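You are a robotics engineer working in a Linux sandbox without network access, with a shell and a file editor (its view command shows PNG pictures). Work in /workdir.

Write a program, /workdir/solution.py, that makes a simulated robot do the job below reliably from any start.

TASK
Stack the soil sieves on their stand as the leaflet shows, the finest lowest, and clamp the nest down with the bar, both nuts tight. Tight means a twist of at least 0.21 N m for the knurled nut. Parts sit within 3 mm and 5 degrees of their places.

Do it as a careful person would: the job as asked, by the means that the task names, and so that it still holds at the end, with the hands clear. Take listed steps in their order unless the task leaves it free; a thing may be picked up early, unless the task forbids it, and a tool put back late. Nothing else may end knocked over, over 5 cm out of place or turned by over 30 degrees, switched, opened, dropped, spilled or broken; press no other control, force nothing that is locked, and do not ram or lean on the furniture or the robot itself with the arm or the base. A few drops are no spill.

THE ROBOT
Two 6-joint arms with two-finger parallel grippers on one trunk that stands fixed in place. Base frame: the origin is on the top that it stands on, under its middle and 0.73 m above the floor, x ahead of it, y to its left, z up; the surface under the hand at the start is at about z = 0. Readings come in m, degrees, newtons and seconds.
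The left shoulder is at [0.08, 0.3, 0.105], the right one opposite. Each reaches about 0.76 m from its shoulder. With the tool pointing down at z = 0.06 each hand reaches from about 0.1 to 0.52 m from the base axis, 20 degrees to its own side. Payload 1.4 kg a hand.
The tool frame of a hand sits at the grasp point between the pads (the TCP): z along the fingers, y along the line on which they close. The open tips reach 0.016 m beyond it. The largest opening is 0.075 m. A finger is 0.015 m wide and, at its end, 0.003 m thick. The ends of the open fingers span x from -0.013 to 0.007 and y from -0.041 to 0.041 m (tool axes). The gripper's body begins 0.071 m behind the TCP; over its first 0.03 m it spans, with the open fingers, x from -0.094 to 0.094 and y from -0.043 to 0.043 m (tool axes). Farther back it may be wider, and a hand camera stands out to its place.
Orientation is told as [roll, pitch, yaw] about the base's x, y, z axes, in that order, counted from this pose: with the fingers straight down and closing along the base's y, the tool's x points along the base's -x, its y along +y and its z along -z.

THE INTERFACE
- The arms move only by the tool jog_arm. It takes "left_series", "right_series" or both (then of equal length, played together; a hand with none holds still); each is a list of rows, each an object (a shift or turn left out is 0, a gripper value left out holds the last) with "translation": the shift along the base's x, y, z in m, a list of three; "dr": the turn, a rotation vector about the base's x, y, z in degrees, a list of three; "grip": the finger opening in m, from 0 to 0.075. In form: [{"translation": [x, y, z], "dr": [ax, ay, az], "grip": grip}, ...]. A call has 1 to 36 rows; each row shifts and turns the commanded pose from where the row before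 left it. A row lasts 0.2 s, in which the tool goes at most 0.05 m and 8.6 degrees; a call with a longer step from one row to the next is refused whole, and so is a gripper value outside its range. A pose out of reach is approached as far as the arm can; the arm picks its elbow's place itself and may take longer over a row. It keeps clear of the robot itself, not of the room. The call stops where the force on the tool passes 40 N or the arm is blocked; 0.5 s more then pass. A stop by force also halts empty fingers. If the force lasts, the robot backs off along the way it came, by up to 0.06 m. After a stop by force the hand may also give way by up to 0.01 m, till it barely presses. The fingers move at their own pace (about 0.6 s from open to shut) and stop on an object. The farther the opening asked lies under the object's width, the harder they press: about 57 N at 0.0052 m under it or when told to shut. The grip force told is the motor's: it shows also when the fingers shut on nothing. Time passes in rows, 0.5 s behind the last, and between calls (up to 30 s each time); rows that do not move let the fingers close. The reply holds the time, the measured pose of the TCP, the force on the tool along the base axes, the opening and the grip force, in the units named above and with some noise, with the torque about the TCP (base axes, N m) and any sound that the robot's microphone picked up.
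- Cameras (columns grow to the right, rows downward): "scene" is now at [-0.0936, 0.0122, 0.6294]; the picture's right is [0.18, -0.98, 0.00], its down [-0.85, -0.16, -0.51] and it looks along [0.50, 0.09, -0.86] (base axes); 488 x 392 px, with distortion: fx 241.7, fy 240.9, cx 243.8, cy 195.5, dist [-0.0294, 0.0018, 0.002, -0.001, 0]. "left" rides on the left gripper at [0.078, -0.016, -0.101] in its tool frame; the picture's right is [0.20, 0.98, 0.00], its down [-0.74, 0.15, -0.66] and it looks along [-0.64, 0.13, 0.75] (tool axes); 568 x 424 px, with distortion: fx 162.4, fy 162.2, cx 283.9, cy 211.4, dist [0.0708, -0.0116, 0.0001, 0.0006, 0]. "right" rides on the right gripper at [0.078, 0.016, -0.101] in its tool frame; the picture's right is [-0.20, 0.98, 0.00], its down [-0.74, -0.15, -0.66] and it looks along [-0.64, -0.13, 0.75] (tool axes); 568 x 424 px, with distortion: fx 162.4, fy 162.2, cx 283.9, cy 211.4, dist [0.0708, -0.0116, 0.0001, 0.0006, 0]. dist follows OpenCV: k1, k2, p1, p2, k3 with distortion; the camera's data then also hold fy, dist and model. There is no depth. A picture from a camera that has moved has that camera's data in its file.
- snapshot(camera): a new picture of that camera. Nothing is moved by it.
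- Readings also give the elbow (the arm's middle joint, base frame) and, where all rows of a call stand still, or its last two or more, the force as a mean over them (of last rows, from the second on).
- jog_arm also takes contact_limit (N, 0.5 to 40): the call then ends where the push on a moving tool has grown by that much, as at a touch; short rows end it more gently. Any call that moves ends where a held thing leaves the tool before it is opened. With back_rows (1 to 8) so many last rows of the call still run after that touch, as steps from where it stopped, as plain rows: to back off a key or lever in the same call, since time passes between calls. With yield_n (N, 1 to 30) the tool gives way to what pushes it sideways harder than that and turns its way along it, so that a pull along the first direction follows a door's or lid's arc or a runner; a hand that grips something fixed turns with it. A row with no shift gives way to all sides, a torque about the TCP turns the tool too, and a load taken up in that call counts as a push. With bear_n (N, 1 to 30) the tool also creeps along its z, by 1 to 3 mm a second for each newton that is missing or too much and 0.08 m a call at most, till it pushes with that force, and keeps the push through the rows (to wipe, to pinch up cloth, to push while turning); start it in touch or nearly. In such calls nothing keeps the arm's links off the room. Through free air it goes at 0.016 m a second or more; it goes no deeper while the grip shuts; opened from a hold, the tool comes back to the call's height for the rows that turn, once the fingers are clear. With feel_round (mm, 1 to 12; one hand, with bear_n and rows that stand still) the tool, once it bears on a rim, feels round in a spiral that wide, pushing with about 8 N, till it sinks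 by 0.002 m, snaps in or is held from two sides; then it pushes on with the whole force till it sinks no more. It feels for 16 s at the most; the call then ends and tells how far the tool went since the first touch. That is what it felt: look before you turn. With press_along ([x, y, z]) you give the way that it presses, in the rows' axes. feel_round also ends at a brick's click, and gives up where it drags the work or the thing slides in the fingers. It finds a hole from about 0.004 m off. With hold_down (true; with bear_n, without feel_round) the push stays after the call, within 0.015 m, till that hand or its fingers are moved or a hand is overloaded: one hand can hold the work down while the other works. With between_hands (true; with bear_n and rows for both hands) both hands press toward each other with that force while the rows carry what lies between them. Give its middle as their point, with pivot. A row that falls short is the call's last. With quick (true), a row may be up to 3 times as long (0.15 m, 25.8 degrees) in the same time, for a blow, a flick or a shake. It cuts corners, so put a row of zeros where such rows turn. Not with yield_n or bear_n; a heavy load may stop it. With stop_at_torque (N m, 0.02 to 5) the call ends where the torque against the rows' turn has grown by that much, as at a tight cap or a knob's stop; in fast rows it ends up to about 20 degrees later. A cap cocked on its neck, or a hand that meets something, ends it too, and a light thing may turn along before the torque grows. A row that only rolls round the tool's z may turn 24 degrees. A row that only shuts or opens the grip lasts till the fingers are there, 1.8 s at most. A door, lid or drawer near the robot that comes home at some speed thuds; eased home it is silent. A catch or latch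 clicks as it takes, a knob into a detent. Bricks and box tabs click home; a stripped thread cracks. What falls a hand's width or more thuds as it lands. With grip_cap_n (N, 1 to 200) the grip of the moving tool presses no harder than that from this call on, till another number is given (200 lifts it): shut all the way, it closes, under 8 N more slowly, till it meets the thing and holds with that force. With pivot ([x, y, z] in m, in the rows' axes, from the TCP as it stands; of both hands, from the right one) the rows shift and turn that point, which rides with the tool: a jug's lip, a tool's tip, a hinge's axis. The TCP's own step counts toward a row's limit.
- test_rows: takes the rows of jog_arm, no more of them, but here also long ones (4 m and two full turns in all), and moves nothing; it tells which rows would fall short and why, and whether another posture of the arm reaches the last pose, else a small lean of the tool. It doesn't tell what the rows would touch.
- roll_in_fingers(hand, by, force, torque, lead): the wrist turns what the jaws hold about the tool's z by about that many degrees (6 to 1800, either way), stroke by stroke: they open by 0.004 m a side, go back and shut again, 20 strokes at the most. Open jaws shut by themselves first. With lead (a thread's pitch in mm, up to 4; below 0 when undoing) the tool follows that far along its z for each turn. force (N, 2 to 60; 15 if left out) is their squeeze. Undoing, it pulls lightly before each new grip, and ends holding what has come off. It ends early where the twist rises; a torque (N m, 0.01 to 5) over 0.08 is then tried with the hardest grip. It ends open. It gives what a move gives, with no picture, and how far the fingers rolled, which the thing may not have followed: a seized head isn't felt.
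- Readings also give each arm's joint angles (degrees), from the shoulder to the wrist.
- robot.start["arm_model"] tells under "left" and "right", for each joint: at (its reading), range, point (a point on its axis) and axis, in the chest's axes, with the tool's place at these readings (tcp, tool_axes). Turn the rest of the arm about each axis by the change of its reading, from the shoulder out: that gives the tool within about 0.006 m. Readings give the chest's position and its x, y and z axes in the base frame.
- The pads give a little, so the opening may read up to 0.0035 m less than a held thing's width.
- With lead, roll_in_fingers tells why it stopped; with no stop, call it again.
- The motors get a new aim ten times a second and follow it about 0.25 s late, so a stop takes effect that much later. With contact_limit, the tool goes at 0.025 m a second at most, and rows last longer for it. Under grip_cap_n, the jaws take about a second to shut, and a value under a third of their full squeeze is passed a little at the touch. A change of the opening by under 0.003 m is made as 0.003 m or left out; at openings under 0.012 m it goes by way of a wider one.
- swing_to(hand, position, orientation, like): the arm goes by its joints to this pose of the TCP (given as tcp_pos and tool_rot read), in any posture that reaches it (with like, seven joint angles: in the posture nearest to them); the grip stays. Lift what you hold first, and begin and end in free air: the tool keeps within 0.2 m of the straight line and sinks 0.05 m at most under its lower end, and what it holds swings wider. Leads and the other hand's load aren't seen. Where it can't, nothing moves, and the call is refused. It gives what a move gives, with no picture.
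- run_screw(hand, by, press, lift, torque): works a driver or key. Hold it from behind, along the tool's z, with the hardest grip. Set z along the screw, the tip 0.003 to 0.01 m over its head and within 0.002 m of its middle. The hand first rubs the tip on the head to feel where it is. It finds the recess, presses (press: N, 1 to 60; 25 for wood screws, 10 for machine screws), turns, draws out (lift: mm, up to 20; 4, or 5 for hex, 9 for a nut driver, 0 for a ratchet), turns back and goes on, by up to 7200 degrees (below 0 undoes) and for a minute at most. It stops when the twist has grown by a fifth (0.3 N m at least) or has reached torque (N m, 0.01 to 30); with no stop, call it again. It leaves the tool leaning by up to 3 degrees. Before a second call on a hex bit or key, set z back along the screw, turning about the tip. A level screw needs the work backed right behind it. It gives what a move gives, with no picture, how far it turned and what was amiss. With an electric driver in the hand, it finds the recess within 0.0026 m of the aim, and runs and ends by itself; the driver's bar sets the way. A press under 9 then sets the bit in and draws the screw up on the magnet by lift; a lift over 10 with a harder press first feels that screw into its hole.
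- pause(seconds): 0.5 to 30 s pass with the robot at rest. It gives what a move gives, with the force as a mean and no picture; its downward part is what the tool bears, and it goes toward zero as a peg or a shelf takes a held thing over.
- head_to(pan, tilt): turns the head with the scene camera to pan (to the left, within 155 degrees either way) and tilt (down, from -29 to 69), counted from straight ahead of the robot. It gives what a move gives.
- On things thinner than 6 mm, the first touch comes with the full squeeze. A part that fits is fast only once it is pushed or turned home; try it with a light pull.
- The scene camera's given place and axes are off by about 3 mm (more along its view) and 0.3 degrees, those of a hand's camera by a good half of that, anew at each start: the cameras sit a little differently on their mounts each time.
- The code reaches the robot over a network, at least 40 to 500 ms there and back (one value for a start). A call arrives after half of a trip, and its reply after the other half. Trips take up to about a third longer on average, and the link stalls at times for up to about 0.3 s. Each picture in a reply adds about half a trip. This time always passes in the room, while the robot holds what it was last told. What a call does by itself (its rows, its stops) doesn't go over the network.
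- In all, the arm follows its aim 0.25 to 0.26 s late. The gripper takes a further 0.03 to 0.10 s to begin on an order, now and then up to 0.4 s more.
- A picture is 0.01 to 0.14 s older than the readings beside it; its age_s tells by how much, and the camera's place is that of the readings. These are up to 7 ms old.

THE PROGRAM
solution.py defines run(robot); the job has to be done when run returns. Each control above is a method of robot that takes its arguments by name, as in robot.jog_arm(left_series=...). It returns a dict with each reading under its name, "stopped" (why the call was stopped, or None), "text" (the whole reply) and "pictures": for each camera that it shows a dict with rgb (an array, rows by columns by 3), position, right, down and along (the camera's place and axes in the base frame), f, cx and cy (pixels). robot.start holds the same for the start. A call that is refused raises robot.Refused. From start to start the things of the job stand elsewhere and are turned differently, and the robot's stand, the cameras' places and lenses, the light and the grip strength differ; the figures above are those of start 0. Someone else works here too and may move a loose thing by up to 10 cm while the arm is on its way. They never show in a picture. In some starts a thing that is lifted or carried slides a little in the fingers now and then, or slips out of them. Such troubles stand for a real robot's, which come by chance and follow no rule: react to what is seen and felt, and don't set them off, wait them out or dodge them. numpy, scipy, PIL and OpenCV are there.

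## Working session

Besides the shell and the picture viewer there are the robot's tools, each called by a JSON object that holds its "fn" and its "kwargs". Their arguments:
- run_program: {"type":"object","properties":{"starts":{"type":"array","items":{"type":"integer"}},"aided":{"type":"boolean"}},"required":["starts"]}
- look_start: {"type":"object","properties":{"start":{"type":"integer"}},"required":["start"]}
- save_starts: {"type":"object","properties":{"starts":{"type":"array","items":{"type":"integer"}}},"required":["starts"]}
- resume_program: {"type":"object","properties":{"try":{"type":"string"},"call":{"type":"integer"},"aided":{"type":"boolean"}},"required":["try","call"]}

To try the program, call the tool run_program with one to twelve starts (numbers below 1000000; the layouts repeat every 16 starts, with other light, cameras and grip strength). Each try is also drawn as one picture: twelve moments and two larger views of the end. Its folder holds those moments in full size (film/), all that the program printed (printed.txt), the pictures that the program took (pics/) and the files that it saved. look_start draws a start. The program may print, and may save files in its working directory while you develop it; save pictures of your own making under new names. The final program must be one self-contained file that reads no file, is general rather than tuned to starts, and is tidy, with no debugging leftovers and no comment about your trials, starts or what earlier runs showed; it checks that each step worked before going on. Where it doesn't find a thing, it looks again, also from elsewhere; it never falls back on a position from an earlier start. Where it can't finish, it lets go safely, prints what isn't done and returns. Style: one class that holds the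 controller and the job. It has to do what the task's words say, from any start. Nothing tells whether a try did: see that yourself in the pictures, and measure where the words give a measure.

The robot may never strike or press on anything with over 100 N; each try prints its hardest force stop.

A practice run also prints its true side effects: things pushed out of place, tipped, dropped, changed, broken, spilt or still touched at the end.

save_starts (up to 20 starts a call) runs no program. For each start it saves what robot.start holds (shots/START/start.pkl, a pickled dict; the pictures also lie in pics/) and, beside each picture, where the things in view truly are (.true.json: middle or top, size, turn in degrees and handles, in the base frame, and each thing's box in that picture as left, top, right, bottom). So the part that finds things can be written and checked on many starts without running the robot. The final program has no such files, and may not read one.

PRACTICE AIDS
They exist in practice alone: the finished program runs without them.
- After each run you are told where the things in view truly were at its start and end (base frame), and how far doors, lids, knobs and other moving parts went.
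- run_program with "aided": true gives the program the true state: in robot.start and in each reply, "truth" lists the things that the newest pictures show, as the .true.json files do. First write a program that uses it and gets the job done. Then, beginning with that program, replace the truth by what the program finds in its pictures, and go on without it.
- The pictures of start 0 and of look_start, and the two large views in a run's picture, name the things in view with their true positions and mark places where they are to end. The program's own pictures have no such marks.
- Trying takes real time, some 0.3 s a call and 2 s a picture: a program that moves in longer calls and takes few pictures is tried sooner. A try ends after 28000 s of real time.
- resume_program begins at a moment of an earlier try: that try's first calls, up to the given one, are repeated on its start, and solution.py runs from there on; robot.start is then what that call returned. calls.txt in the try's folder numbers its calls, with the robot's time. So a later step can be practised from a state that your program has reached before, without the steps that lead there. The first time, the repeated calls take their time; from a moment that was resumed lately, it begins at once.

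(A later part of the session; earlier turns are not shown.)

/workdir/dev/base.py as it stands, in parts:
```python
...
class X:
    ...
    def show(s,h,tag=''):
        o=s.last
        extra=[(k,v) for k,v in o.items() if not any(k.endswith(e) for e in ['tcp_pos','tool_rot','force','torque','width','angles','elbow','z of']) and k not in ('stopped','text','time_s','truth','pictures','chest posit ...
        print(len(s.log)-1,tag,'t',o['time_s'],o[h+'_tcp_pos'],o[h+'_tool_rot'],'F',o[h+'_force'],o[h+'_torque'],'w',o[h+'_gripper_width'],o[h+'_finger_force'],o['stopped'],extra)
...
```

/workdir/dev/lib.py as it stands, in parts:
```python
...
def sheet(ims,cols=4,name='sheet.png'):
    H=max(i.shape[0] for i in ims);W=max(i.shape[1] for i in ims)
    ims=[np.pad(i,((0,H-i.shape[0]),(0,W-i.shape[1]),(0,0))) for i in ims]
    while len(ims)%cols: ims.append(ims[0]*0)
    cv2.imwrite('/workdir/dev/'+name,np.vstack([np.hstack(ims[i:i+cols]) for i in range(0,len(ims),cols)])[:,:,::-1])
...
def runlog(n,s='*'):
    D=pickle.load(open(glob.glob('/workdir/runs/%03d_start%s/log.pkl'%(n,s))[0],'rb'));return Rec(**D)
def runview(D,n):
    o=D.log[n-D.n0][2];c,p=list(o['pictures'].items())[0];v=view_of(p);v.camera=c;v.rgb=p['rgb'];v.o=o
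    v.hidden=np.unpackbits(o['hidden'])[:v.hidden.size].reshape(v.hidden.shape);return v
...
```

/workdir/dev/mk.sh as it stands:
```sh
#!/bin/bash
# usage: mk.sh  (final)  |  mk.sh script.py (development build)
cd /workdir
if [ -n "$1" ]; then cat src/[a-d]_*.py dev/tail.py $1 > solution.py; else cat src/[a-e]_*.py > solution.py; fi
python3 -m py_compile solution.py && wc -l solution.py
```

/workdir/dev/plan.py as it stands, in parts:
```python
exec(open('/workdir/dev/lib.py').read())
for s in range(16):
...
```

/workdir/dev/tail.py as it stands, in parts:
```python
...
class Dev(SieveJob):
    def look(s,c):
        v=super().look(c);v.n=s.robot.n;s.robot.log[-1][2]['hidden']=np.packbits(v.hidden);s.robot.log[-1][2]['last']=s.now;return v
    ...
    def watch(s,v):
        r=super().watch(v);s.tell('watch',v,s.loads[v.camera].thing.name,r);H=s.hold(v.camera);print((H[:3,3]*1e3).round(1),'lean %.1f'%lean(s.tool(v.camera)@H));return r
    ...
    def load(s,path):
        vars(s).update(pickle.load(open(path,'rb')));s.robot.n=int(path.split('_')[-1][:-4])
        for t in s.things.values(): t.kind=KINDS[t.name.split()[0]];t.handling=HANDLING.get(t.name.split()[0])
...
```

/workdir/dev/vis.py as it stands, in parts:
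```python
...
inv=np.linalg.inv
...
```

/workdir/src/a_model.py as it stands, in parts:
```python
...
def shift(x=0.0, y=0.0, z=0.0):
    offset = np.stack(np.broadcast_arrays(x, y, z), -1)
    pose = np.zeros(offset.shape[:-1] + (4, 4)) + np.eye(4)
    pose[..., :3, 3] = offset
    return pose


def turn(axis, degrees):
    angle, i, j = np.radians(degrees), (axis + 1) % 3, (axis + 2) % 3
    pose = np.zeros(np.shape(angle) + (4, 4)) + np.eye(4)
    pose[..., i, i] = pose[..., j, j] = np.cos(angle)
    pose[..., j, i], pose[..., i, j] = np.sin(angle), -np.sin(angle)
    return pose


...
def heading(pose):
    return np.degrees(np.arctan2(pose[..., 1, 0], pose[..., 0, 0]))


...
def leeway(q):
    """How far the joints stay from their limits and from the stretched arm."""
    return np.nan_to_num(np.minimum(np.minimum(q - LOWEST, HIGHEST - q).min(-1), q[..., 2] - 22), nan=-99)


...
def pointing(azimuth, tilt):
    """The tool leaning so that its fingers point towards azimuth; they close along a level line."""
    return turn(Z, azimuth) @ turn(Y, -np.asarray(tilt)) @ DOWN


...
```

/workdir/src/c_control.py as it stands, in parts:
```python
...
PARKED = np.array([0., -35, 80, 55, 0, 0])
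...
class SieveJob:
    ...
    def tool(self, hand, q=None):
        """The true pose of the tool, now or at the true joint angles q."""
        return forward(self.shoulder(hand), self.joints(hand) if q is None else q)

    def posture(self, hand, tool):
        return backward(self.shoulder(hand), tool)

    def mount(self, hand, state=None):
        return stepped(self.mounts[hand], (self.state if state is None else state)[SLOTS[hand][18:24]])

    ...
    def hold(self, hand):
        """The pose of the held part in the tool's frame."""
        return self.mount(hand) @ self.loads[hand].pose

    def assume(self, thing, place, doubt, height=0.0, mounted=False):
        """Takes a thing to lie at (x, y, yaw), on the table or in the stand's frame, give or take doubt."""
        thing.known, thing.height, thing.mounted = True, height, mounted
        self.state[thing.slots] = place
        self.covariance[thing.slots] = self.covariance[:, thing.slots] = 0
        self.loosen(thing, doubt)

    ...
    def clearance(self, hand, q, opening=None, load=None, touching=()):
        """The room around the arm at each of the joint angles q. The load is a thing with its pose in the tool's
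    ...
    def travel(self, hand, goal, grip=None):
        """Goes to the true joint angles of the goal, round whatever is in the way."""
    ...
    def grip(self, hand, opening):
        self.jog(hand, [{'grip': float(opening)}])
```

```bash
cd /workdir; cat runs/013_start6/out.txt | cut -c1-190
```

```text
  route right 5 0.3s room 0.009
  #59 jog_ r 21 t113.4 [0.2881, -0.3095, 0.4697] F [-0.7, -1.0, -3.6] T [0.02, 0.01, 0.05] w 0.026 0.0   
CHOOSE blue 1.95 left tilt 28 [-0.005  -0.0488  0.031 ] 1.4s
  route left 3 0.2s room 0.022
  #60 jog_ l 13 t118.2 [0.2398, 0.3067, 0.0683] F [-0.8, 1.1, 0.5] T [-0.01, 0.03, -0.04] w 0.0258 0.0   
  @61 l sight blue True sc 0.61 ev 274 su 2.2 d [ 0.   0.8 -2.7 -0.3  0.2  0.4] [0.2168 0.3461 0.    ]
  @61 l sight lid True sc 0.76 ev 124 su 2.5 d [-1.  -1.4 -0.4 -0.4 -0.1 -0. ] [0.2481 0.2121 0.    ]
  #62 jog_ l 2 t119.7 [0.2402, 0.3049, 0.0565] F [0.0, 1.7, 2.6] T [0.04, 0.08, -0.05] w 0.0258 0.1   
  @63 l sight blue True sc 0.61 ev 272 su 1.3 d [-0.2  0.5 -1.1  0.1  0.1  0.2] [0.217  0.3468 0.    ]
  #64 jog_ l 14 t123.4 [0.24, 0.304, 0.0302] F [1.6, -0.2, 0.6] T [0.0, 0.04, -0.07] w 0.0258 0.1   {'contact_limit': 6}
  @65 l sight blue True sc 0.61 ev 243 su 0.9 d [ 0.3  0.7 -0.2  0.2  0.   0.1] [0.217  0.3467 0.    ]
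  #66 jog_ l 1 t124.8 [0.24, 0.3041, 0.03] F [1.1, -0.2, 1.2] T [-0.01, 0.02, -0.01] w 0.003 53.8   
  #67 jog_ l 4 t126.2 [0.2419, 0.3042, 0.0596] F [0.8, -1.0, -3.5] T [-0.06, -0.05, 0.0] w 0.003 54.3   
  @68 l watch blue True sc 0.60 ev 234 su 3.6 d [-0.4  0.3 -1.2 -0.3  0.6  0.6] [10.2 49.3 29.3] lean 0.7
== MARK took 68 real 16 [([0.39, -0.018, 0.096], 0)]
  route left 5 0.7s room 0.011
  #69 jog_ l 24 t132.8 [0.3414, -0.0145, 0.0894] F [-0.9, 1.2, -0.7] T [0.05, 0.03, 0.02] w 0.003 54.3   
  @70 l watch blue True sc 0.56 ev 234 su 2.1 d [-0.8  0.1 -0.8  0.   0.1 -0.1] [10.5 48.4 28.6] lean 0.5
  @70 l sight stand True sc 0.58 ev 365 su 7.3 d [ 1.   0.6 -1.9  0.6  0.2 -0.8] [ 0.3879 -0.0196 90.0127]
  @70 l sight pan False sc 0.36 ev 78 su 0.4 d [-0.4 -0.2 -0.2 -0.1 -0.1 -0.1] [ 0.001  -0.0006  0.    ]
  #71 jog_ l 1 t134.2 [0.3452, -0.016, 0.0833] F [-3.1, 0.1, 0.9] T [0.08, 0.09, 0.03] w 0.003 54.0   
  @72 l watch blue True sc 0.54 ev 235 su 0.9 d [-0.3 -0.1 -0.8  0.1  0.3 -0. ] [11.1 47.6 28.6] lean 0.2
  @72 l sight stand True sc 0.59 ev 372 su 5.8 d [ 0.2  0.4 -1.3  0.5  0.3 -0.7] [ 0.3879 -0.0197 90.0505]
  @72 l sight pan False sc 0.36 ev 80 su 0.6 d [-0.2 -0.5 -0.2 -0.1 -0.1 -0.1] [ 0.001  -0.0006  0.    ]
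   miss [-0.9857  1.2377 12.3656  0.136  -0.1432  0.2295]
  #73 jog_ l 1 t135.6 [0.3461, -0.0176, 0.0826] F [-4.5, 3.6, -2.3] T [-0.02, 0.03, 0.02] w 0.003 54.1   
  #74 jog_ l 1 t136.5 [0.3474, -0.0181, 0.0843] F [1.4, -1.8, 0.8] T [0.07, 0.04, 0.02] w 0.003 53.8   
  #75 jog_ l 1 t137.3 [0.3466, -0.0175, 0.0843] F [-1.3, 1.7, -1.7] T [0.0, 0.02, 0.05] w 0.003 54.1   
  @76 l watch blue True sc 0.55 ev 235 su 0.3 d [ 0.1  0.1  0.5 -0.1 -0.2 -0. ] [10.8 47.6 29.1] lean 0.3
  @76 l sight stand True sc 0.58 ev 402 su 0.8 d [ 0.5  0.3 -0.3  0.1  0.  -0.2] [ 0.3879 -0.0197 90.0548]
  @76 l sight pan False sc 0.30 ev 88 su 1.1 d [-0.5 -0.8  0.2 -0.1 -0.  -0. ] [ 0.001  -0.0006  0.    ]
   miss [ 0.2404 -1.2873 12.963  -0.2111  0.1536 -0.4573]
  @77 l watch blue True sc 0.56 ev 236 su 0.0 d [ 0.   0.   0.1 -0.  -0.  -0. ] [10.8 47.6 29.3] lean 0.3
  @77 l sight stand True sc 0.58 ev 407 su 2.3 d [-0.1  0.5 -0.7  0.2  0.2 -0.4] [ 0.3879 -0.0197 90.0707]
  @77 l sight pan False sc 0.33 ev 89 su 1.2 d [-0.6 -0.7  0.3 -0.1 -0.   0. ] [ 0.001  -0.0006  0.    ]
   miss [ 0.2608 -1.4384 12.7371 -0.2746  0.0817 -0.5549]
  @78 l watch blue True sc 0.55 ev 235 su 0.0 d [-0.  0. -0.  0. -0. -0.] [10.9 47.5 29.4] lean 0.3
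  @78 l sight stand True sc 0.57 ev 409 su 1.1 d [-0.1  0.3 -0.5  0.1  0.1 -0.3] [ 0.3879 -0.0197 90.08  ]
  @78 l sight pan False sc 0.31 ev 89 su 1.5 d [-0.6 -0.8  0.3 -0.2 -0.   0. ] [ 0.001  -0.0006  0.    ]
   miss [ 0.2532 -1.4645 12.6742 -0.3001  0.0872 -0.5861]
  #79 jog_ l 1 t139.8 [0.345, -0.0165, 0.0796] F [4.9, -2.9, 0.4] T [0.0, 0.06, -0.05] w 0.003 53.6   
  #80 jog_ l 1 t140.6 [0.3456, -0.0163, 0.0792] F [0.0, 0.2, -2.1] T [0.01, 0.08, -0.02] w 0.003 54.1   
  #81 jog_ l 1 t141.4 [0.3477, -0.0179, 0.0825] F [-1.4, 1.3, -1.7] T [0.01, -0.01, 0.01] w 0.003 53.9   
  @82 l watch blue True sc 0.54 ev 233 su 0.1 d [-0.2 -0.  -0.3  0.   0.1 -0. ] [11.1 47.3 29.2] lean 0.3
  @82 l sight stand True sc 0.58 ev 402 su 1.1 d [-0.3  0.4 -0.4  0.1  0.1 -0.3] [ 0.3879 -0.0197 90.0889]
  @82 l sight pan False sc 0.28 ev 89 su 1.4 d [-0.6 -0.7 -0.4 -0.1 -0.  -0.1] [ 0.001  -0.0006  0.    ]
   miss [ 1.3116 -1.0472 11.0699 -0.3105 -0.199   0.0866]
  #83 jog_ l 1 t142.8 [0.3462, -0.0163, 0.0809] F [-1.6, 3.9, -1.7] T [-0.08, 0.04, -0.01] w 0.003 54.0   
  #84 jog_ l 1 t143.6 [0.347, -0.0167, 0.0811] F [-3.3, 1.3, -0.2] T [0.01, 0.04, -0.01] w 0.003 54.0   
  #85 jog_ l 1 t144.4 [0.3465, -0.0168, 0.0809] F [1.1, -1.1, 0.4] T [0.04, 0.02, 0.01] w 0.003 54.4   
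  @86 l watch blue True sc 0.53 ev 238 su 4.0 d [-0.9 -0.1 -1.5  0.1  0.4 -0.1] [11.9 46.1 28.2] lean 0.3
  @86 l sight stand True sc 0.59 ev 393 su 1.8 d [-1.   0.1  0.2  0.2  0.  -0.2] [ 0.3879 -0.0198 90.0925]
  @86 l sight pan False sc 0.38 ev 79 su 2.4 d [-1.2 -0.8  0.4 -0.1 -0.   0. ] [ 0.001  -0.0006  0.    ]
   miss [-0.7387  1.666   9.9699  0.2506 -0.1748  0.4689]
  #87 jog_ l 1 t145.8 [0.3478, -0.0181, 0.0798] F [-4.1, 2.1, -1.3] T [0.05, 0.0, 0.02] w 0.003 54.4   
  #88 jog_ l 1 t146.6 [0.3468, -0.0176, 0.0791] F [2.3, -3.1, 0.1] T [0.06, 0.05, 0.02] w 0.003 54.1   
  #89 jog_ l 1 t147.4 [0.346, -0.0182, 0.0796] F [4.7, -4.0, 0.2] T [0.06, 0.12, 0.0] w 0.003 53.8   
  @90 l watch blue True sc 0.58 ev 235 su 0.3 d [-0.4  0.1 -0.1 -0.  -0.   0. ] [11.9 45.7 28.1] lean 0.2
  @90 l sight stand True sc 0.59 ev 399 su 3.5 d [-1.5  0.6  0.1  0.1 -0.   0. ] [ 0.3879 -0.0198 90.0907]
  @90 l sight pan False sc 0.38 ev 77 su 2.3 d [-1.4 -0.5  0.3 -0.1 -0.  -0.1] [ 0.001  -0.0006  0.    ]
   miss [-1.0774  0.1782  8.564  -0.1173 -0.1161  0.0244]
  #91 jog_ l 1 t148.8 [0.3475, -0.0192, 0.082] F [0.3, -0.2, -0.4] T [-0.04, 0.08, 0.02] w 0.003 53.8   
  #92 jog_ l 1 t149.6 [0.348, -0.0182, 0.0797] F [0.8, -1.5, 2.8] T [0.0, -0.26, -0.03] w 0.003 54.3   
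  #93 jog_ l 1 t150.4 [0.3471, -0.019, 0.0798] F [2.8, -2.0, 0.5] T [0.03, 0.02, -0.04] w 0.003 53.8   
  @94 l watch blue True sc 0.53 ev 237 su 1.0 d [-0.4 -0.  -0.8  0.1  0.2 -0. ] [12.4 45.2 27.4] lean 0.2
  @94 l sight stand True sc 0.59 ev 423 su 2.6 d [ 0.2 -0.5  0.8 -0.  -0.3  0.4] [ 0.3879 -0.0198 90.0772]
  @94 l sight pan False sc 0.27 ev 83 su 2.0 d [-0.9 -0.9  0.1 -0.2 -0.1 -0.1] [ 0.001  -0.0006  0.    ]
   miss [-0.587   0.1526  9.3927  0.1746 -0.0614  0.1773]
  #95 jog_ l 7 t152.1 [0.3483, -0.0194, 0.0783] F [1.6, -0.6, 0.8] T [-0.03, -0.09, 0.03] w 0.003 53.9 stopped in row 3 (left hand): the force on the tool changed by as much  {'contact_limit
  @96 l watch blue True sc 0.52 ev 237 su 0.5 d [-0.1  0.3 -0.6  0.1  0.3  0.3] [12.5 45.1 26.7] lean 0.6
  @96 l sight stand True sc 0.59 ev 427 su 2.4 d [ 0.5 -0.7  0.7 -0.  -0.3  0.3] [ 0.3879 -0.0198 90.0688]
  @96 l sight pan False sc 0.44 ev 84 su 2.5 d [-0.7  1.  -0.2  0.3  0.1  0.2] [ 0.001  -0.0006  0.    ]
   down True [ 0.3997  0.1455  8.9214  0.1593 -0.5159  0.3656]
  #97 jog_ l 1 t153.7 [0.3478, -0.0187, 0.0779] F [-0.9, 0.4, -2.2] T [-0.04, -0.01, 0.0] w 0.026 0.0   
  #98 jog_ l 3 t154.9 [0.3484, -0.0191, 0.1039] F [-1.0, 0.7, -2.1] T [-0.02, -0.03, 0.04] w 0.026 0.1   
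  @99 l sight stand False sc 0.43 ev 633 su 0.7 d [ 0.   0.  -0.  -0.1 -0.2  0.3] [ 0.3879 -0.0198 90.0688]
  @99 l sight blue False sc 0.25 ev 258 su 3.2 d [ 0.2  1.4  2.1 -0.1  0.1  0.4] [ 0.0011 -0.001   0.    ]
== MARK blue 99 real 55 [([0.39, -0.018, 0.096], 0), ([0.393, -0.018, 0.062], 7)]
  route left 4 0.3s room 0.015
  #100 jog_ l 18 t160.0 [0.2817, 0.305, 0.4493] F [0.1, -1.2, 2.3] T [0.03, 0.07, 0.02] w 0.026 0.1   
CHOOSE green 1.94 right tilt 32 [-0.005   0.0488  0.031 ] 1.4s
  route right 3 0.2s room 0.022
  #101 jog_ r 13 t164.8 [0.2478, -0.3303, 0.0802] F [-0.4, -0.1, 1.8] T [0.0, 0.05, 0.01] w 0.026 0.1   
  @102 r sight green True sc 0.59 ev 246 su 0.7 d [-0.9  1.   0.1 -0.2 -0.  -0.1] [ 0.2264 -0.3753  0.    ]
  @102 r sight red True sc 0.64 ev 154 su 0.3 d [-0.   0.3  0.9 -0.  -0.1 -0. ] [ 0.2717 -0.2011  0.    ]
  #103 jog_ r 2 t166.3 [0.2452, -0.3313, 0.0647] F [1.3, 0.6, 0.6] T [0.02, 0.03, 0.02] w 0.026 0.0   
  #104 jog_ r 1 t167.1 [0.2461, -0.3317, 0.0648] F [-1.7, -1.6, -1.2] T [0.01, 0.04, 0.02] w 0.026 0.1   
  @105 r sight green True sc 0.58 ev 247 su 1.1 d [ 1.1  0.2 -0.2 -0.  -0.  -0.1] [ 0.2264 -0.3746  0.    ]
  #106 jog_ r 13 t170.7 [0.2483, -0.3299, 0.0406] F [-0.6, -0.1, 2.6] T [0.03, 0.04, 0.01] w 0.026 0.1   {'contact_limit': 6}
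  @107 r sight green True sc 0.60 ev 232 su 0.1 d [ 0.   0.  -0.3 -0.  -0.  -0. ] [ 0.2263 -0.3746  0.    ]
  #108 jog_ r 1 t171.8 [0.2471, -0.3305, 0.0384] F [2.2, 0.7, 1.0] T [-0.02, 0.07, 0.03] w 0.026 0.0   
  #109 jog_ r 1 t172.8 [0.2471, -0.3313, 0.0381] F [-2.5, 0.4, 0.6] T [-0.03, -0.01, 0.01] w 0.003 54.1   
  #110 jog_ r 4 t174.3 [0.2474, -0.3307, 0.0677] F [0.5, -0.2, -3.2] T [-0.02, -0.12, -0.04] w 0.003 53.7   
  @111 r watch green True sc 0.62 ev 225 su 6.5 d [-1.7  0.5 -2.3 -0.3 -1.3 -0.8] [ 13.2 -49.9  26.7] lean 0.7
== MARK took 111 real 71 [([0.39, -0.018, 0.096], 0)]
  route right 6 0.6s room 0.010
  #112 jog_ r 25 t181.0 [0.345, -0.0013, 0.1262] F [0.0, 0.9, 1.3] T [-0.06, 0.06, -0.05] w 0.003 54.0   
  @113 r watch green True sc 0.58 ev 224 su 0.4 d [ 0.1  0.2 -0.5  0.  -0.2 -0.2] [ 13.3 -49.8  26.2] lean 0.6
  @113 r sight stand True sc 0.52 ev 430 su 2.6 d [ 0.2 -0.7 -0.3  0.4 -0.1  0.6] [ 0.3881 -0.0198 90.0734]
  @113 r sight blue False sc 0.41 ev 124 su 1.6 d [-1.1 -0.2  0.9 -0.2 -0.  -0.2] [ 0.0011 -0.001   0.    ]
  #114 jog_ r 1 t182.6 [0.344, 0.002, 0.1205] F [-0.2, -0.1, 1.6] T [-0.08, 0.06, -0.02] w 0.003 53.8   
  @115 r watch green True sc 0.58 ev 223 su 0.0 d [ 0.   0.  -0.1 -0.  -0.   0. ] [ 13.3 -49.6  26.2] lean 0.2
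  @115 r sight stand True sc 0.52 ev 424 su 2.9 d [ 1.1 -0.3  0.7  0.3  0.1  0.4] [ 0.3881 -0.0198 90.0789]
  @115 r sight blue False sc 0.41 ev 122 su 0.5 d [-0.2 -0.1  0.7 -0.1 -0.  -0.1] [ 0.0011 -0.001   0.    ]
   miss [ 0.4957  0.0786 12.8093  0.0741 -0.3299  0.1412]
  #116 jog_ r 1 t184.0 [0.344, 0.0017, 0.118] F [0.0, 0.4, 0.4] T [-0.07, 0.0, 0.01] w 0.003 54.2   
  #117 jog_ r 1 t184.8 [0.3442, 0.0028, 0.1172] F [-1.3, -0.9, 1.2] T [-0.07, -0.06, -0.01] w 0.003 54.1   
  #118 jog_ r 1 t185.6 [0.3443, 0.0032, 0.1171] F [-3.1, -2.1, -1.3] T [-0.02, -0.09, -0.01] w 0.003 53.6   
  @119 r watch green True sc 0.59 ev 227 su 7.0 d [ 1.  -0.2 -1.3 -0.3 -0.6 -0.6] [ 14.1 -48.4  25.2] lean 0.9
  @119 r sight stand True sc 0.54 ev 423 su 1.8 d [ 0.9 -0.   0.   0.2 -0.1  0.3] [ 0.3881 -0.0198 90.0809]
  @119 r sight blue False sc 0.39 ev 114 su 0.3 d [-0.2 -0.   0.5  0.  -0.1 -0.2] [ 0.0011 -0.001   0.    ]
   miss [-0.3277  0.0718  9.6441  0.0991 -0.9763 -0.3346]
  #120 jog_ r 6 t187.2 [0.3435, 0.0027, 0.1173] F [-2.0, -2.3, -2.4] T [0.02, -0.04, 0.01] w 0.003 54.0 stopped in row 2 (right hand): the force on the tool changed by as muc  {'contact_limi
  @121 r watch green True sc 0.62 ev 226 su 0.6 d [ 0.3  0.4 -0.4 -0.  -0.2 -0.3] [ 14.1 -48.1  24.6] lean 1.1
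  @121 r sight stand True sc 0.56 ev 418 su 1.4 d [0.7 0.2 0.2 0.2 0.  0.2] [ 0.3881 -0.0197 90.0843]
  @121 r sight blue True sc 0.49 ev 108 su 0.6 d [-0.1  0.2  0.5  0.1 -0.1 -0.3] [ 0.0015 -0.0011  0.    ]
   down True [-1.4979 -1.3519 10.2031 -0.1925 -1.165  -0.4303]
  #122 jog_ r 1 t188.8 [0.3433, 0.0028, 0.1174] F [0.4, -0.2, -0.1] T [-0.05, 0.0, 0.0] w 0.026 0.1   
  #123 jog_ r 3 t190.0 [0.3433, 0.0039, 0.1417] F [-1.2, -1.6, -3.3] T [0.04, -0.06, 0.03] w 0.026 0.0   
  @124 r sight stand False sc 0.38 ev 561 su 3.8 d [ 0.3  1.5 -0.7  0.1 -0.3  0.1] [ 0.3881 -0.0197 90.0848]
  @124 r sight green False sc 0.24 ev 244 su 5.1 d [ 2.4  0.1  0.4 -0.1 -0.1 -0.6] [0.0001 0.0004 0.    ]
== MARK green 124 real 91 [([0.39, -0.018, 0.096], 0), ([0.387, -0.017, 0.089], 10)]
  route right 3 0.2s room 0.015
  #125 jog_ r 17 t194.9 [0.2902, -0.3086, 0.4668] F [-0.2, 0.1, 0.5] T [-0.02, 0.1, 0.0] w 0.026 0.1   
CHOOSE yellow 1.99 right tilt 28 [-0.005   0.0488  0.031 ] 1.4s
  route right 3 0.2s room 0.022
  #126 jog_ r 24 t201.9 [0.3419, 0.1945, 0.0895] F [-3.1, -5.4, -0.8] T [-0.03, 0.01, -0.04] w 0.026 0.1   
  #127 jog_ r 1 t202.7 [0.3434, 0.1988, 0.0891] F [0.9, 1.1, 0.9] T [0.0, -0.01, -0.05] w 0.026 0.0   
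  #128 jog_ r 1 t203.5 [0.3425, 0.1949, 0.0845] F [-2.3, -4.0, -2.5] T [0.0, -0.01, -0.02] w 0.026 0.1   
  #129 jog_ r 1 t204.5 [0.3417, 0.1964, 0.0869] F [4.8, 8.4, 1.5] T [-0.06, 0.01, 0.04] w 0.026 0.1   
  @130 r sight yellow True sc 0.68 ev 302 su 0.6 d [ 0.7  0.9 -0.6 -0.1  0.   0. ] [0.3893 0.1575 0.    ]
  @130 r sight stand True sc 0.82 ev 61 su 7.0 d [ 2.3 -0.8  0.1 -0.5  0.1  0.2] [ 0.3879 -0.0196 90.1491]
  @130 r sight lid True sc 0.77 ev 143 su 2.1 d [-0.6 -1.3  0.2 -0.   0.   0. ] [0.2481 0.2118 0.    ]
  #131 jog_ r 2 t206.0 [0.3434, 0.1966, 0.0756] F [2.6, 6.0, 1.3] T [-0.05, 0.03, 0.01] w 0.026 0.1   
  @132 r sight yellow True sc 0.66 ev 302 su 3.9 d [-1.7  0.6 -0.3  0.1 -0.1 -0.1] [0.3897 0.1573 0.    ]
  #133 jog_ r 14 t208.4 [0.3424, 0.1949, 0.0628] F [2.4, 6.6, 0.8] T [-0.02, 0.03, -0.02] w 0.026 0.0 stopped in row 8 (right hand): the force on the tool changed by as muc  {'contact_limit'
  #134 jog_ r 2 t209.4 [0.3459, 0.1985, 0.0823] F [-3.9, -9.0, -1.8] T [0.05, -0.04, 0.02] w 0.026 0.0   
  #135 jog_ r 1 t210.2 [0.3436, 0.1955, 0.0799] F [1.2, 0.7, 1.2] T [-0.02, 0.07, 0.05] w 0.026 0.1   
Traceback (most recent call last):
  File "solution.py", line 1104, in run
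    try: script(j,p)
         ~~~~~~^^^^^
  File "solution.py", line 1113, in script
    t=j.things[n];m,h,g=j.choose(t);j.take(h,t,g);j.mark('took');j.fit_part(h);j.mark(n)
                                    ~~~~~~^^^^^^^
  File "solution.py", line 992, in take
    raise RuntimeError(f'the fingers met something over the {part.name}')
RuntimeError: the fingers met something over the yellow

left [ 0.4  0.4 -0.1 -1.  -1.8 -1. ] [0.  0.2 0.2 0.3 0.4 0. ] [-0.4 -0.9  2.3] base [ -6.9   1.7   0.4   1.9 -16.8   1.8] sd [0.5 0.3 0.6 0.3 0.1 0.2] [0.7 0.6 1. ]
right [-0.6  0.1 -0.   2.9  3.9 -1.5] [0.  0.4 0.4 0.3 0.5 0. ] [-2.1  0.9  0.7] base [ 11.6  -8.4  -1.6  -9.1 -12.1  -3.1] sd [0.5 0.3 0.5 0.3 0.1 0.2] [0.7 0.6 1.1]
leaflet True [ 0.5255 -0.0525  0.    ] -0.2 [0.0041 0.0042 1.238 ]
stand True [ 0.3879 -0.0196  0.    ] 90.1 [0.0017 0.0017 0.2379]
packet True [ 0.6322 -0.5109  0.    ] 1.3 [0.0057 0.0057 5.0237]
lid True [0.248  0.2118 0.    ] 0.0 [0.002  0.0017 0.    ]
blue True [ 0.389  -0.0181  0.0405] 90.1 [0.0004 0.0004 0.    ]
green True [ 0.3875 -0.0194  0.0685] 90.1 [0.001 0.001 0.   ]
yellow True [0.3897 0.1573 0.    ] 0.0 [0.0019 0.0017 0.    ]
red True [ 0.2717 -0.2011  0.    ] 0.0 [0.0018 0.0016 0.    ]
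pan True [ 0.3884 -0.0186  0.0167] 90.1 [0.0004 0.0004 0.    ]
nut 1 True [ 0.4969 -0.3522  0.    ] 0.0 [0.0022 0.002  0.    ]
nut 2 True [ 0.4321 -0.3622  0.    ] 0.0 [0.0027 0.0024 0.    ]
bar True [0.4673 0.3612 0.    ] 87.5 [0.0029 0.0024 0.9615]
```

```bash
cd /workdir; cat > dev/show.py <<'EOF'
# show.py run n [n ...] : pictures with fitted edges; options: -r raw, -f full
exec(open('/workdir/dev/lib.py').read())
opt=[a for a in sys.argv[1:] if a[0]=='-'];args=[a for a in sys.argv[1:] if a[0]!='-']
D=runlog(*args[0].split(':')[:1] and [int(args[0].split(':')[0])]+args[0].split(':')[1:]);ims=[];COL=[(255,0,255),(0,255,255),(255,128,0),(0,255,0),(255,255,255),(255,255,0)]
O=int(([a[2:] for a in opt if a[1]=='s']+[640])[0]);cols=int(([a[2:] for a in opt if a[1]=='c']+[2])[0])
for n in map(int,args[1:]):
    v=runview(D,n);Fs=[F for F in D.fits if F['n']==n and F.get('px') is not None and 'name' in F]
    uv=np.array([[0,0],v.rgb.shape[1::-1]]) if '-f' in opt or not Fs else Fs[0]['px']
    c=(uv.min(0)+uv.max(0))/2;S=(uv.max(0)-uv.min(0)).max()+(0 if '-f' in opt else 40);k=O/S*(1 if v.camera=='scene' else -1)
    im=cv2.warpAffine(v.rgb,np.array([[k,0,O/2-k*c[0]],[0,k,O/2-k*c[1]]]),(O,O),flags=cv2.INTER_CUBIC)
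    if '-g' in opt: im=(255*(im/255.)**.6).astype(np.uint8)
    if '-b' in opt: ims.append(im.copy())
    if '-r' not in opt:
      for F,col in zip(Fs,COL*3):
        for a in F['px']: cv2.circle(im,tuple(np.round(O/2+k*(a-c)).astype(int).tolist()),1,col,-1)
    cv2.putText(im,str(n),(5,20),0,.7,(255,255,255),2);ims.append(im)
sheet(ims,min(cols,len(ims)))
EOF
OMP_NUM_THREADS=1 python3 dev/show.py 13 68 96 -b -g -s760
```

```text
(no output)
```

View /workdir/dev/sheet.png

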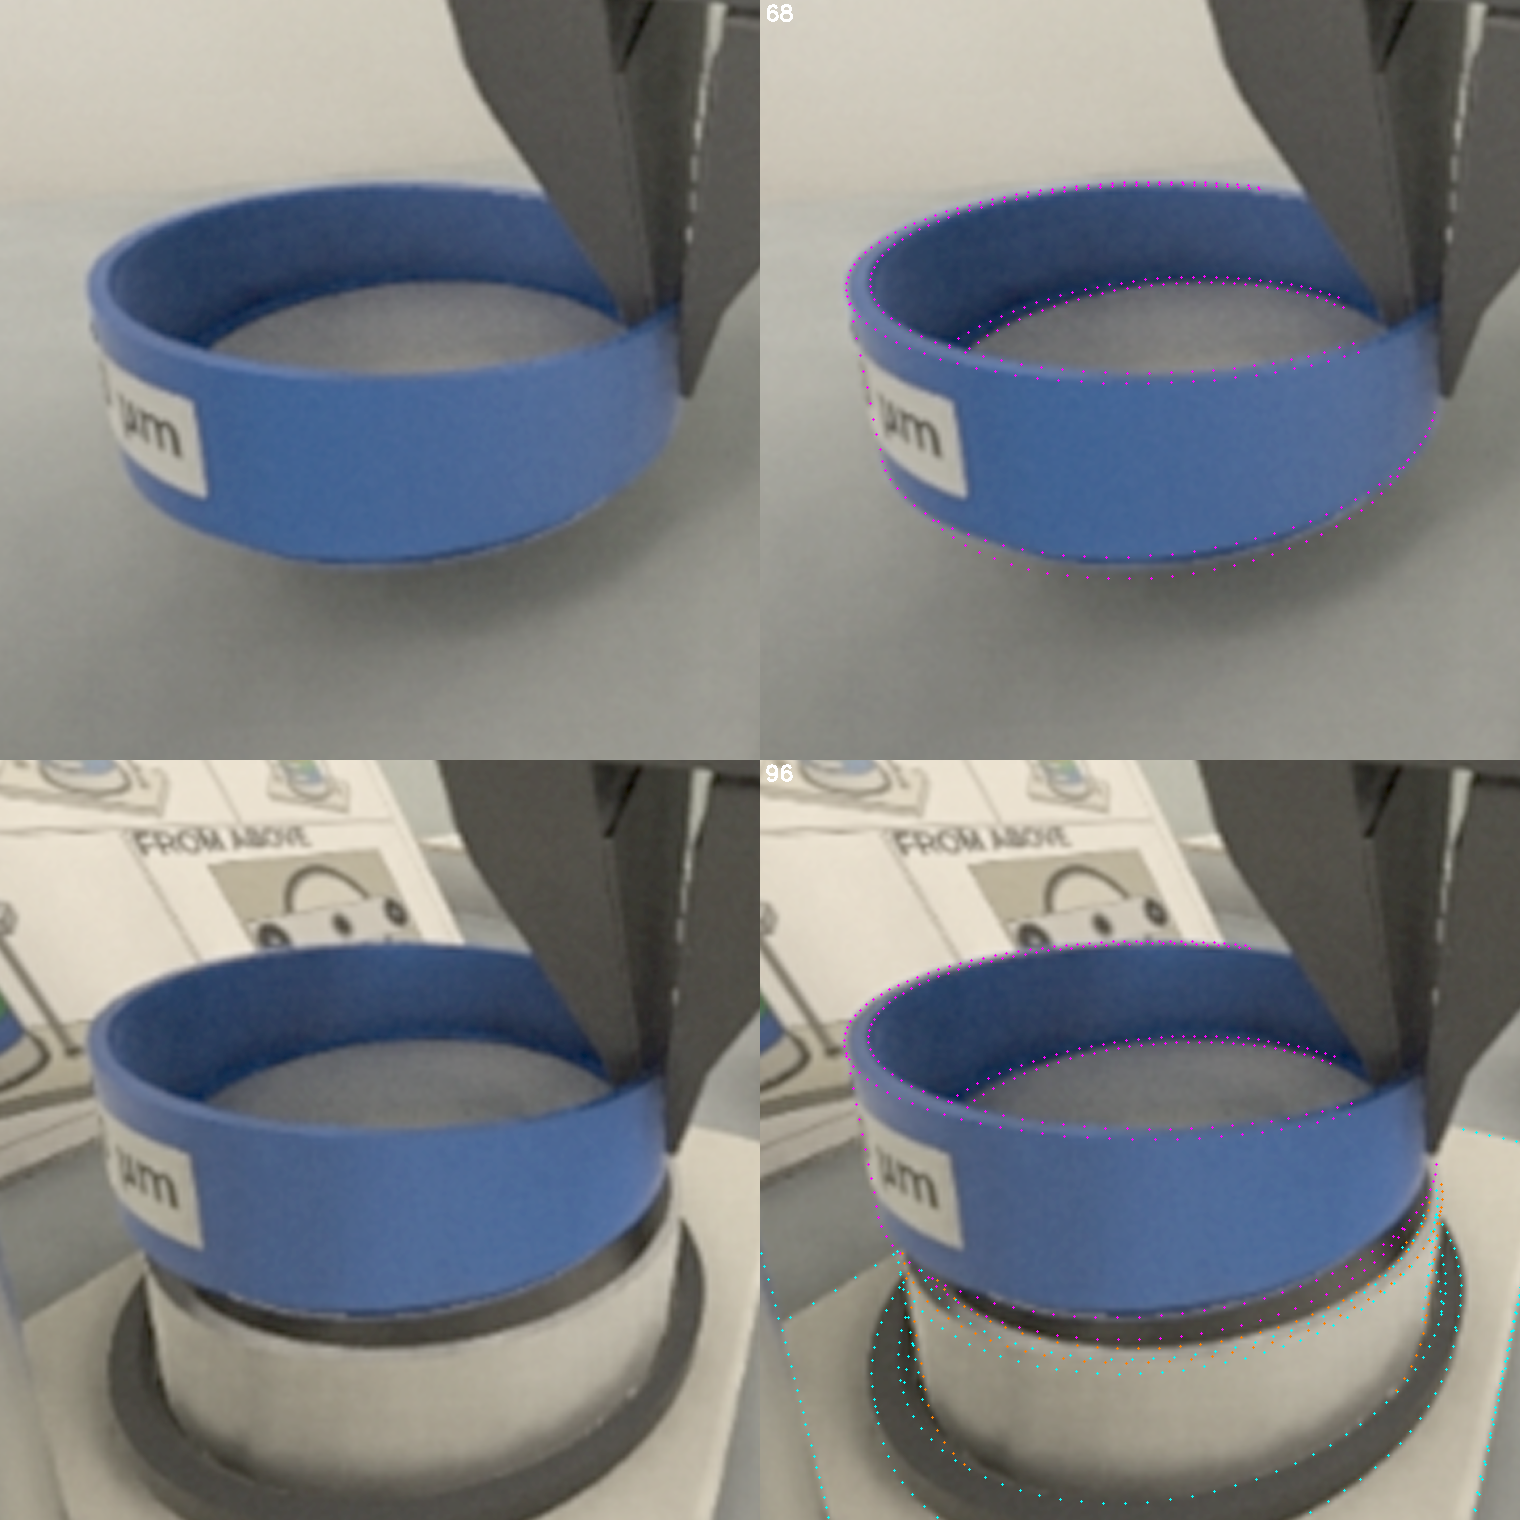

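```bash
cd /workdir; cat dev/ba.py dev/m_parts.py; cat > dev/s1.py <<'EOF'
def side(j,h,target,span,az,el):
    best=None
    for roll in (0,-20,20,-40,40):
      for ax in (0,.25,-.25):
        for tl in range(20,100,5):
            C=pointing(az,tl)@turn(Z,roll)@j.mount(h);d=np.array([np.cos(np.radians(az))*np.cos(np.radians(el)),np.sin(np.radians(az))*np.cos(np.radians(el)),-np.sin(np.radians(el))])
            C[:3,3]=target-span*d;q=j.posture(h,C@inv(j.mount(h)))
            if j.leeway(h,q)>3:
                m=C[:3,2]@d+.5*min(j.clearance(h,q[None])[0],.03)/.03
                if j.clearance(h,q[None])[0]>.012 and(best is None or m>best[0]): best=m,q
    if best is None: print('no view',az,el);return
    j.travel(h,best[1]);return j.look(h)
def script(j,p):
    j.load('/workdir/runs/013_start6/ck_68.pkl')
    t=j.things['blue']
    # set it on the pan's rim height beside the stand, seen from the side
    goal=shift(.27,.06,.16)@turn(Z,heading(j.tool('left')@j.hold('left'))-25)@inv(j.hold('left'))
    j.travel('left',j.posture('left',goal));j.watch(j.look('left'))
    j.grip('right',.075)
    c=(j.tool('left')@j.hold('left'))[:3,3]
    for az,el,sp in ((70,0,.24),(70,-15,.24),(70,15,.24),(70,35,.24),(60,0,.2),(60,-25,.2)):
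        try: side(j,'right',c+(0,0,.005),sp,az,el)
        except RuntimeError as e: print(e)
EOF
dev/mk.sh dev/s1.py
```

```text
from lib import *
import lib
from scipy.spatial import cKDTree
def bundle(views,makers,dims,free,iters=(3,2,1.5,1.5,1.5),lens=False,ps=.0005):
    """views: Rec(v, eye, things=[(maker name, key)], poses {key:W}); poses shared via dict POSES"""
    keys=sorted({k for V in views for _,k in V.things});nd=len(free);x=np.zeros(0)
    W0={k:POSES[k].copy() for k in keys};d0=dict(dims);L=np.zeros(4)
    for reach in iters:
        n=nd+4+3*len(keys)+6*len(views);H=np.zeros((n,n));g=np.zeros(n);allr=[]
        for vi,V in enumerate(views):
            v=V.v;C=inv(V.eye);bodies={k:(makers[m](dims),C@POSES[k]) for m,k in V.things}
            V.res=[]
            for m,k in V.things:
                faces,T=bodies[k]
                if norm(T[:3,3])>.42: continue
                e=outline(v,faces,T,[b for kk,b in bodies.items() if kk!=k])
                if e is None: continue
                off,sure=nearest_edges(v,e,reach);eye=inv(T)[:3,3];P0=edge_points(faces,eye,3/v.lens[0,0])[0];idx=cKDTree(P0).query(e.points)[1]
                pr=lambda Pc:((project(v,Pc)-e.pixels)*e.normals).sum(1)/1e-6
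                J=np.zeros((len(off),n))
                for i,f in enumerate(free):
                    P1=edge_points(makers[m]({**dims,f:dims[f]+1e-6}),eye,3/v.lens[0,0])[0]
                    if P1.shape==P0.shape: J[:,i]=pr(carry(T,P1[idx]))
                c=e.pixels-v.lens[:2,2];r2=(c**2).sum(1)/v.lens[0,0]**2
                J[:,nd]=(c*e.normals).sum(1);J[:,nd+1]=J[:,nd]*r2;J[:,nd+2:nd+4]=e.normals
                b=nd+4+3*keys.index(k)
                for i,D in enumerate((shift(x=1e-6)@POSES[k],shift(y=1e-6)@POSES[k],POSES[k]@turn(Z,1e-6*57.3))): J[:,b+i]=pr(carry(C@D,e.points))
                b=nd+4+3*len(keys)+6*vi
                for i in range(6): J[:,b+i]=pr(carry(inv(stepped(V.eye,np.eye(6)[i]*1e-6))@POSES[k],e.points))
                w=2*sure*e.weight/(1+(off/(.3*reach))**2);H+=J.T@(J*w[:,None]);g+=J.T@(w*off);allr.append(off[sure>.5]);V.res.append((e,off,sure))
        pri=np.r_[[1/.002**2]*nd,np.array([1/.01**2,1/.01**2,1,1])*(1 if lens else 1e12),[1/ps**2,1/ps**2,1/.01**2]*len(keys),[1e3]*6*len(views)]
        cur=np.r_[[dims[f]-d0[f] for f in free],L,np.concatenate([gap(POSES[k],W0[k])[[0,1,5]] for k in keys]),np.zeros(6*len(views))]
        x=np.linalg.solve(H+np.diag(pri),g-pri*cur)
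        for i,f in enumerate(free): dims[f]+=x[i]
        L+=x[nd:nd+4]
        for V in views: V.v.lens[[0,1],[0,1]]*=1+x[nd];V.v.dist[0]+=x[nd+1];V.v.lens[:2,2]+=x[nd+2:nd+4]
        for i,k in enumerate(keys): d=x[nd+4+3*i:][:3];POSES[k]=shift(d[0],d[1])@POSES[k]@turn(Z,d[2]*57.3)
        for i,V in enumerate(views): V.eye=stepped(V.eye,x[nd+4+3*len(keys)+6*i:][:6])
    print({f:round(float(dims[f])*1e3,2) for f in free},'lens',L,'mad %.3f'%np.median(abs(np.concatenate(allr))))
    print({k:(gap(POSES[k],W0[k])[[0,1,5]]*[1e3,1e3,57.3]).round(1).tolist() for k in keys})
POSES={}
def mstand(d):
    s=block((-d['a'],-d['b'],d['f']),(d['a'],d['b'],d['h']),PLATE)+lathe([(d['ri'],d['h']),(d['ri'],d['rh']),(d['ro'],d['rh']),(d['ro'],d['h'])],[BLACK*1.2]*3)
    for x in(-1,1): s+=lathe([(d['rr'],.02),(d['rr'],d['top']),(0,d['top'])],[STEEL]*2,x*d['rx'])
    return s
def msieve(c):
    p=PAINT[c];return lambda d:lathe([(d['sr'],d['s0']),(d['sr'],d['sh']),(d['R'],d['sh']),(d['R'],d['H']),(d['Ri'],d['H']),(d['Ri'],d['hm']),(d['rm'],d['hm']),(0,d['hm'])],[.6*p,.6*p,p,p,p,.5*p,MESH])
def mlid(d): return lathe([(d['sr'],0),(d['sr'],d['lsh']),(d['lR'],d['lsh']),(d['lR'],d['lH']),(d['kr'],d['lH']),(d['kr'],d['kH']),(0,d['kH'])],[.6*WHITE,.6*WHITE,.9*WHITE,WHITE,BLACK,BLACK])
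makers={'stand':mstand,'lid':mlid,**{c:msieve(c) for c in SIEVES},**{k:(lambda k:lambda d:KINDS[k].faces)(k) for k in('pan','bar','nut')}}
dims=dict(a=.1,b=.0675,f=.004,h=.016,ri=.0535,ro=.057,rh=.0245,rr=.004,top=.191,rx=.078,sr=.0469,s0=0.,sh=.007,R=.05,H=.035,Ri=.0475,hm=.01,rm=.0433,lsh=.007,lR=.05,lH=.011,kr=.0105,kH=.033)
if __name__=='__main__':
    D=runlog(10);views=[]
    TR=[(n,W) for n,W in truth(6) if n not in('leaflet','packet')]
    for i,(n,W) in enumerate(TR): POSES[n+str(i)]=W
    WS=[W for n,W in TR if n=='stand'][0]
    for n in (6,8,10,12,14,17,19,21,23,25):
        F=[F for F in D.fits if F['n']==n and F['name']=='sight stand'][-1]
        views.append(Rec(v=runview(D,n),eye=shift(z=.004)@WS@inv(F['f']['pose']),things=[(n,n+str(i)) for i,(n,W) in enumerate(TR)]))
    bundle(views,makers,dims,[],(4,3,2,1.5))
    bundle(views,makers,dims,[k for k in dims if k not in('H','top','kH')])
    bundle(views,makers,dims,[k for k in dims if k not in('H',)],lens=True)
    ims=[]
    for V in views[2:6]+views[7:9]:
        im=cv2.resize(V.v.rgb,None,fx=3,fy=3,interpolation=cv2.INTER_CUBIC)
        for e,off,sure in V.res:
            for p,nn,o,s in zip(e.pixels,e.normals,off,sure):
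                a=(p*3+1);cv2.line(im,tuple(a.round().astype(int).tolist()),tuple((a+nn*o*15).round().astype(int).tolist()),(255,0,255) if s>.5 else (0,255,255),1)
        c=project(V.v,carry(inv(V.eye)@WS,[(0,0,.05)]))[0]*3;ims.append(cv2.getRectSubPix(im,(620,620),tuple(c))[::-1,::-1])
    sheet(ims,3)
from vis import *
import time,sys
def sieve(c): return lambda d: lathe([(d['rs'],0),(d['rs'],d['hs']),(.05,d['hs']),(.05,d['H']),(d['ri'],d['H']),(d['ri'],d['hm']),(d['rm'],d['hm']),(0,d['hm'])],[c]*6+['mesh'])
S=dict(rs=.046,hs=.007,H=.035,ri=.047,hm=.009,rm=.044)
pan=lambda d: lathe([(.05,d['z0']),(.05,.03),(d['ri'],.03),(d['ri'],d['hm']),(0,d['hm'])],'pan')
lid=lambda d: lathe([(d['rs'],0),(d['rs'],d['hs']),(.05,d['hs']),(.05,d['H']),(d['rk'],d['H']),(d['rk'],d['top']),(0,d['top'])],['lid']*4+['black']*2)
nut=lambda d: lathe([(d['r'],0),(d['r'],d['H']),(d['ri'],d['H']),(0,d['H'])],['black','black','hole'])
def bar(d):
    sh=[('box',(0,0),(-.096,-d['b'],0),(.096,d['b'],d['H']),'steel')]
    for x,r in ((-d['x'],d['r']),(d['x'],d['r']),(0,d['rc'])): sh+=lathe([(r,d['H']+1e-5),(0,d['H']+1e-5)],'black' if x else 'steel',(x,0))
    return sh
J={'yellow':(sieve('yellow'),S,[.391,.159],0,[(4,12),(4,14),(5,27),(5,29),(5,37),(4,8)]),
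'red':(sieve('red'),S,[.273,-.199],0,[(4,32),(4,34),(4,36),(5,20),(4,38)]),
'pan':(pan,dict(z0=0,ri=.047,hm=.003),[.437,-.53],0,[(4,28),(4,24)]),
'lid':(lid,dict(rs=.046,hs=.007,H=.011,rk=.01,top=.033),[.251,.214],0,[(4,8),(4,10),(5,27),(5,43),(5,25),(4,36),(5,20)]),
'nut':(nut,dict(r=.016,H=.02,ri=.004),[.434,-.36],0,[(4,24),(4,26)]),
'bar':(bar,dict(b=.019,H=.016,x=.078,r=.005,rc=.012),[.47,.364],87,[(4,2),(4,4),(4,12),(4,14),(5,25)])}
out=[]
for name in sys.argv[1:]:
    make,dims,xy,yaw,ids=J[name];W=frame([*xy,0],Rz(yaw));vs=[];Ts=[]
    for r,i in ids:
        v=picof(load(r),i);T0=inv(v.pose)@W;f=fit(v,make(dims),T0,armcov(T0))
        print(name,r,i,v.name,qread(v.last,v.name),*err(v,W,f.pose),round(f.score,2),round(f.n),round(f.far,1))
        vs.append(v);Ts.append(f.pose)
    dims,Ts=joint(vs,Ts,make,dims,list(dims),(2.5,2,1.5,1.5))
    draw(vs[:4],Ts[:4],make(dims),330);out.append(cv2.imread('sheet.png'))
cv2.imwrite('sheet.png',np.vstack(out))
1131 solution.py
```

{"fn": "resume_program", "kwargs": {"try": "013_start6", "call": 68, "aided": true}}

```text
start 6: the program ran to its end; ended at 131 s after 3 calls; force stops 0; side effects: sn blue is still touched; picture: runs/014_start6/film.png
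truly, at the start (base frame, m): sieve stand middle [0.39, -0.018, 0.096], turned 90.0 degrees; sieve pan middle [0.437, -0.53, 0.015], turned -44.0 degrees; blue sieve middle [0.219, 0.348, 0.018], turned -92.0 degrees; green sieve middle [0.228, -0.372, 0.018], turned 120.0 degrees; yellow sieve middle [0.391, 0.159, 0.018], turned -87.0 degrees; red sieve middle [0.273, -0.199, 0.018], turned -73.0 degrees; sieve lid middle [0.251, 0.214, 0.017], turned -168.0 degrees; clamp bar middle [0.47, 0.364, 0.008], turned 87.0 degrees; knurled nut middle [0.499, -0.35, 0.01], turned -76.0 degrees; knurled nut middle [0.434, -0.36, 0.01], turned 94.0 degrees; sieve leaflet middle [0.624, -0.056, 0.133], turned -90.0 degrees; soil bag packet middle [0.64, -0.5, 0.025], turned -86.0 degrees
truly, at the end (base frame, m): sieve stand middle [0.39, -0.018, 0.096], turned 90.0 degrees; sieve pan middle [0.39, -0.017, 0.033], turned 53.0 degrees; blue sieve middle [0.272, 0.061, 0.178], turned -115.0 degrees; green sieve middle [0.228, -0.372, 0.018], turned 120.0 degrees; yellow sieve middle [0.391, 0.159, 0.018], turned -87.0 degrees; red sieve middle [0.273, -0.199, 0.018], turned -73.0 degrees; sieve lid middle [0.251, 0.214, 0.017], turned -168.0 degrees; clamp bar middle [0.47, 0.364, 0.008], turned 87.0 degrees; knurled nut middle [0.499, -0.35, 0.01], turned -76.0 degrees; knurled nut middle [0.434, -0.36, 0.01], turned 94.0 degrees; sieve leaflet middle [0.624, -0.056, 0.133], turned -90.0 degrees
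real 15 s, 71 calls
```

```bash
cd /workdir; cat runs/014_start6/out.txt | head -12 | cut -c1-160; python3 - <<'EOF'
s=open('dev/s1.py').read()
s=s.replace("    for az,el,sp in","    j.assume(t,(c[0],c[1],0),.001,c[2]);J=j.joints;j.joints=lambda h:PARKED if h=='left' else J(h)\n    for az,el,sp in")
s=s.replace("((70,0,.24),(70,-15,.24),(70,15,.24),(70,35,.24),(60,0,.2),(60,-25,.2))","((60,0,.22),(60,-15,.22),(60,15,.22),(60,35,.22),(50,0,.19),(50,-25,.19),(50,-10,.17))")
open('dev/s1.py','w').write(s)
EOF
dev/mk.sh dev/s1.py
```

```text
  route left 2 0.3s room 0.029
  #69 jog_ l 12 t129.7 [0.2779, 0.015, 0.193] F [-0.9, 1.7, -1.2] T [-0.02, 0.04, -0.02] w 0.003 53.9   
  @70 l watch blue True sc 0.61 ev 234 su 0.1 d [-0.2  0.1 -0.1 -0.1  0.   0. ] [10.2 49.1 29.1] lean 0.2
  #71 jog_ r 1 t131.2 [0.2878, -0.3095, 0.4701] F [0.1, -0.8, -0.6] T [-0.03, 0.0, 0.01] w 0.075 0.0   
no view 70 0
no view 70 -15
no view 70 15
no view 70 35
no view 60 0
no view 60 -25
left [ 0.3  0.4 -0.  -0.6 -1.6 -0.6] [0.  0.2 0.1 0.2 0.5 0. ] [-0.9  0.6  0.9] base [ -5.    0.6  -0.5   2.  -17.5   1.3] sd [0.5 0.3 0.6 0.3 0.2 0.3] [0.8 0.7
right [-0.5  0.3 -0.1  2.9  3.7 -1.8] [0.  0.4 0.3 0.2 0.4 0. ] [-1.9  0.8  1.1] base [11.2 -8.8 -0.2 -9.8 -9.9 -2.7] sd [0.5 0.4 0.6 0.4 0.1 0.2] [0.9 0.7 1.1]
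1132 solution.py
```

{"fn": "resume_program", "kwargs": {"try": "013_start6", "call": 68, "aided": true}}

```text
start 6: the program ran to its end; ended at 152 s after 17 calls; force stops 0; side effects: sn blue is still touched; picture: runs/015_start6/film.png
truly, at the start (base frame, m): sieve stand middle [0.39, -0.018, 0.096], turned 90.0 degrees; sieve pan middle [0.437, -0.53, 0.015], turned -44.0 degrees; blue sieve middle [0.219, 0.348, 0.018], turned -92.0 degrees; green sieve middle [0.228, -0.372, 0.018], turned 120.0 degrees; yellow sieve middle [0.391, 0.159, 0.018], turned -87.0 degrees; red sieve middle [0.273, -0.199, 0.018], turned -73.0 degrees; sieve lid middle [0.251, 0.214, 0.017], turned -168.0 degrees; clamp bar middle [0.47, 0.364, 0.008], turned 87.0 degrees; knurled nut middle [0.499, -0.35, 0.01], turned -76.0 degrees; knurled nut middle [0.434, -0.36, 0.01], turned 94.0 degrees; sieve leaflet middle [0.624, -0.056, 0.133], turned -90.0 degrees; soil bag packet middle [0.64, -0.5, 0.025], turned -86.0 degrees
truly, at the end (base frame, m): sieve stand middle [0.39, -0.018, 0.096], turned 90.0 degrees; sieve pan middle [0.39, -0.017, 0.033], turned 53.0 degrees; blue sieve middle [0.272, 0.06, 0.177], turned -115.0 degrees; green sieve middle [0.228, -0.372, 0.018], turned 120.0 degrees; yellow sieve middle [0.391, 0.159, 0.018], turned -87.0 degrees; red sieve middle [0.273, -0.199, 0.018], turned -73.0 degrees; sieve lid middle [0.251, 0.214, 0.017], turned -168.0 degrees; clamp bar middle [0.47, 0.364, 0.008], turned 87.0 degrees; knurled nut middle [0.499, -0.35, 0.01], turned -76.0 degrees; knurled nut middle [0.434, -0.36, 0.01], turned 94.0 degrees; sieve leaflet middle [0.624, -0.056, 0.133], turned -90.0 degrees
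real 37 s, 85 calls
```

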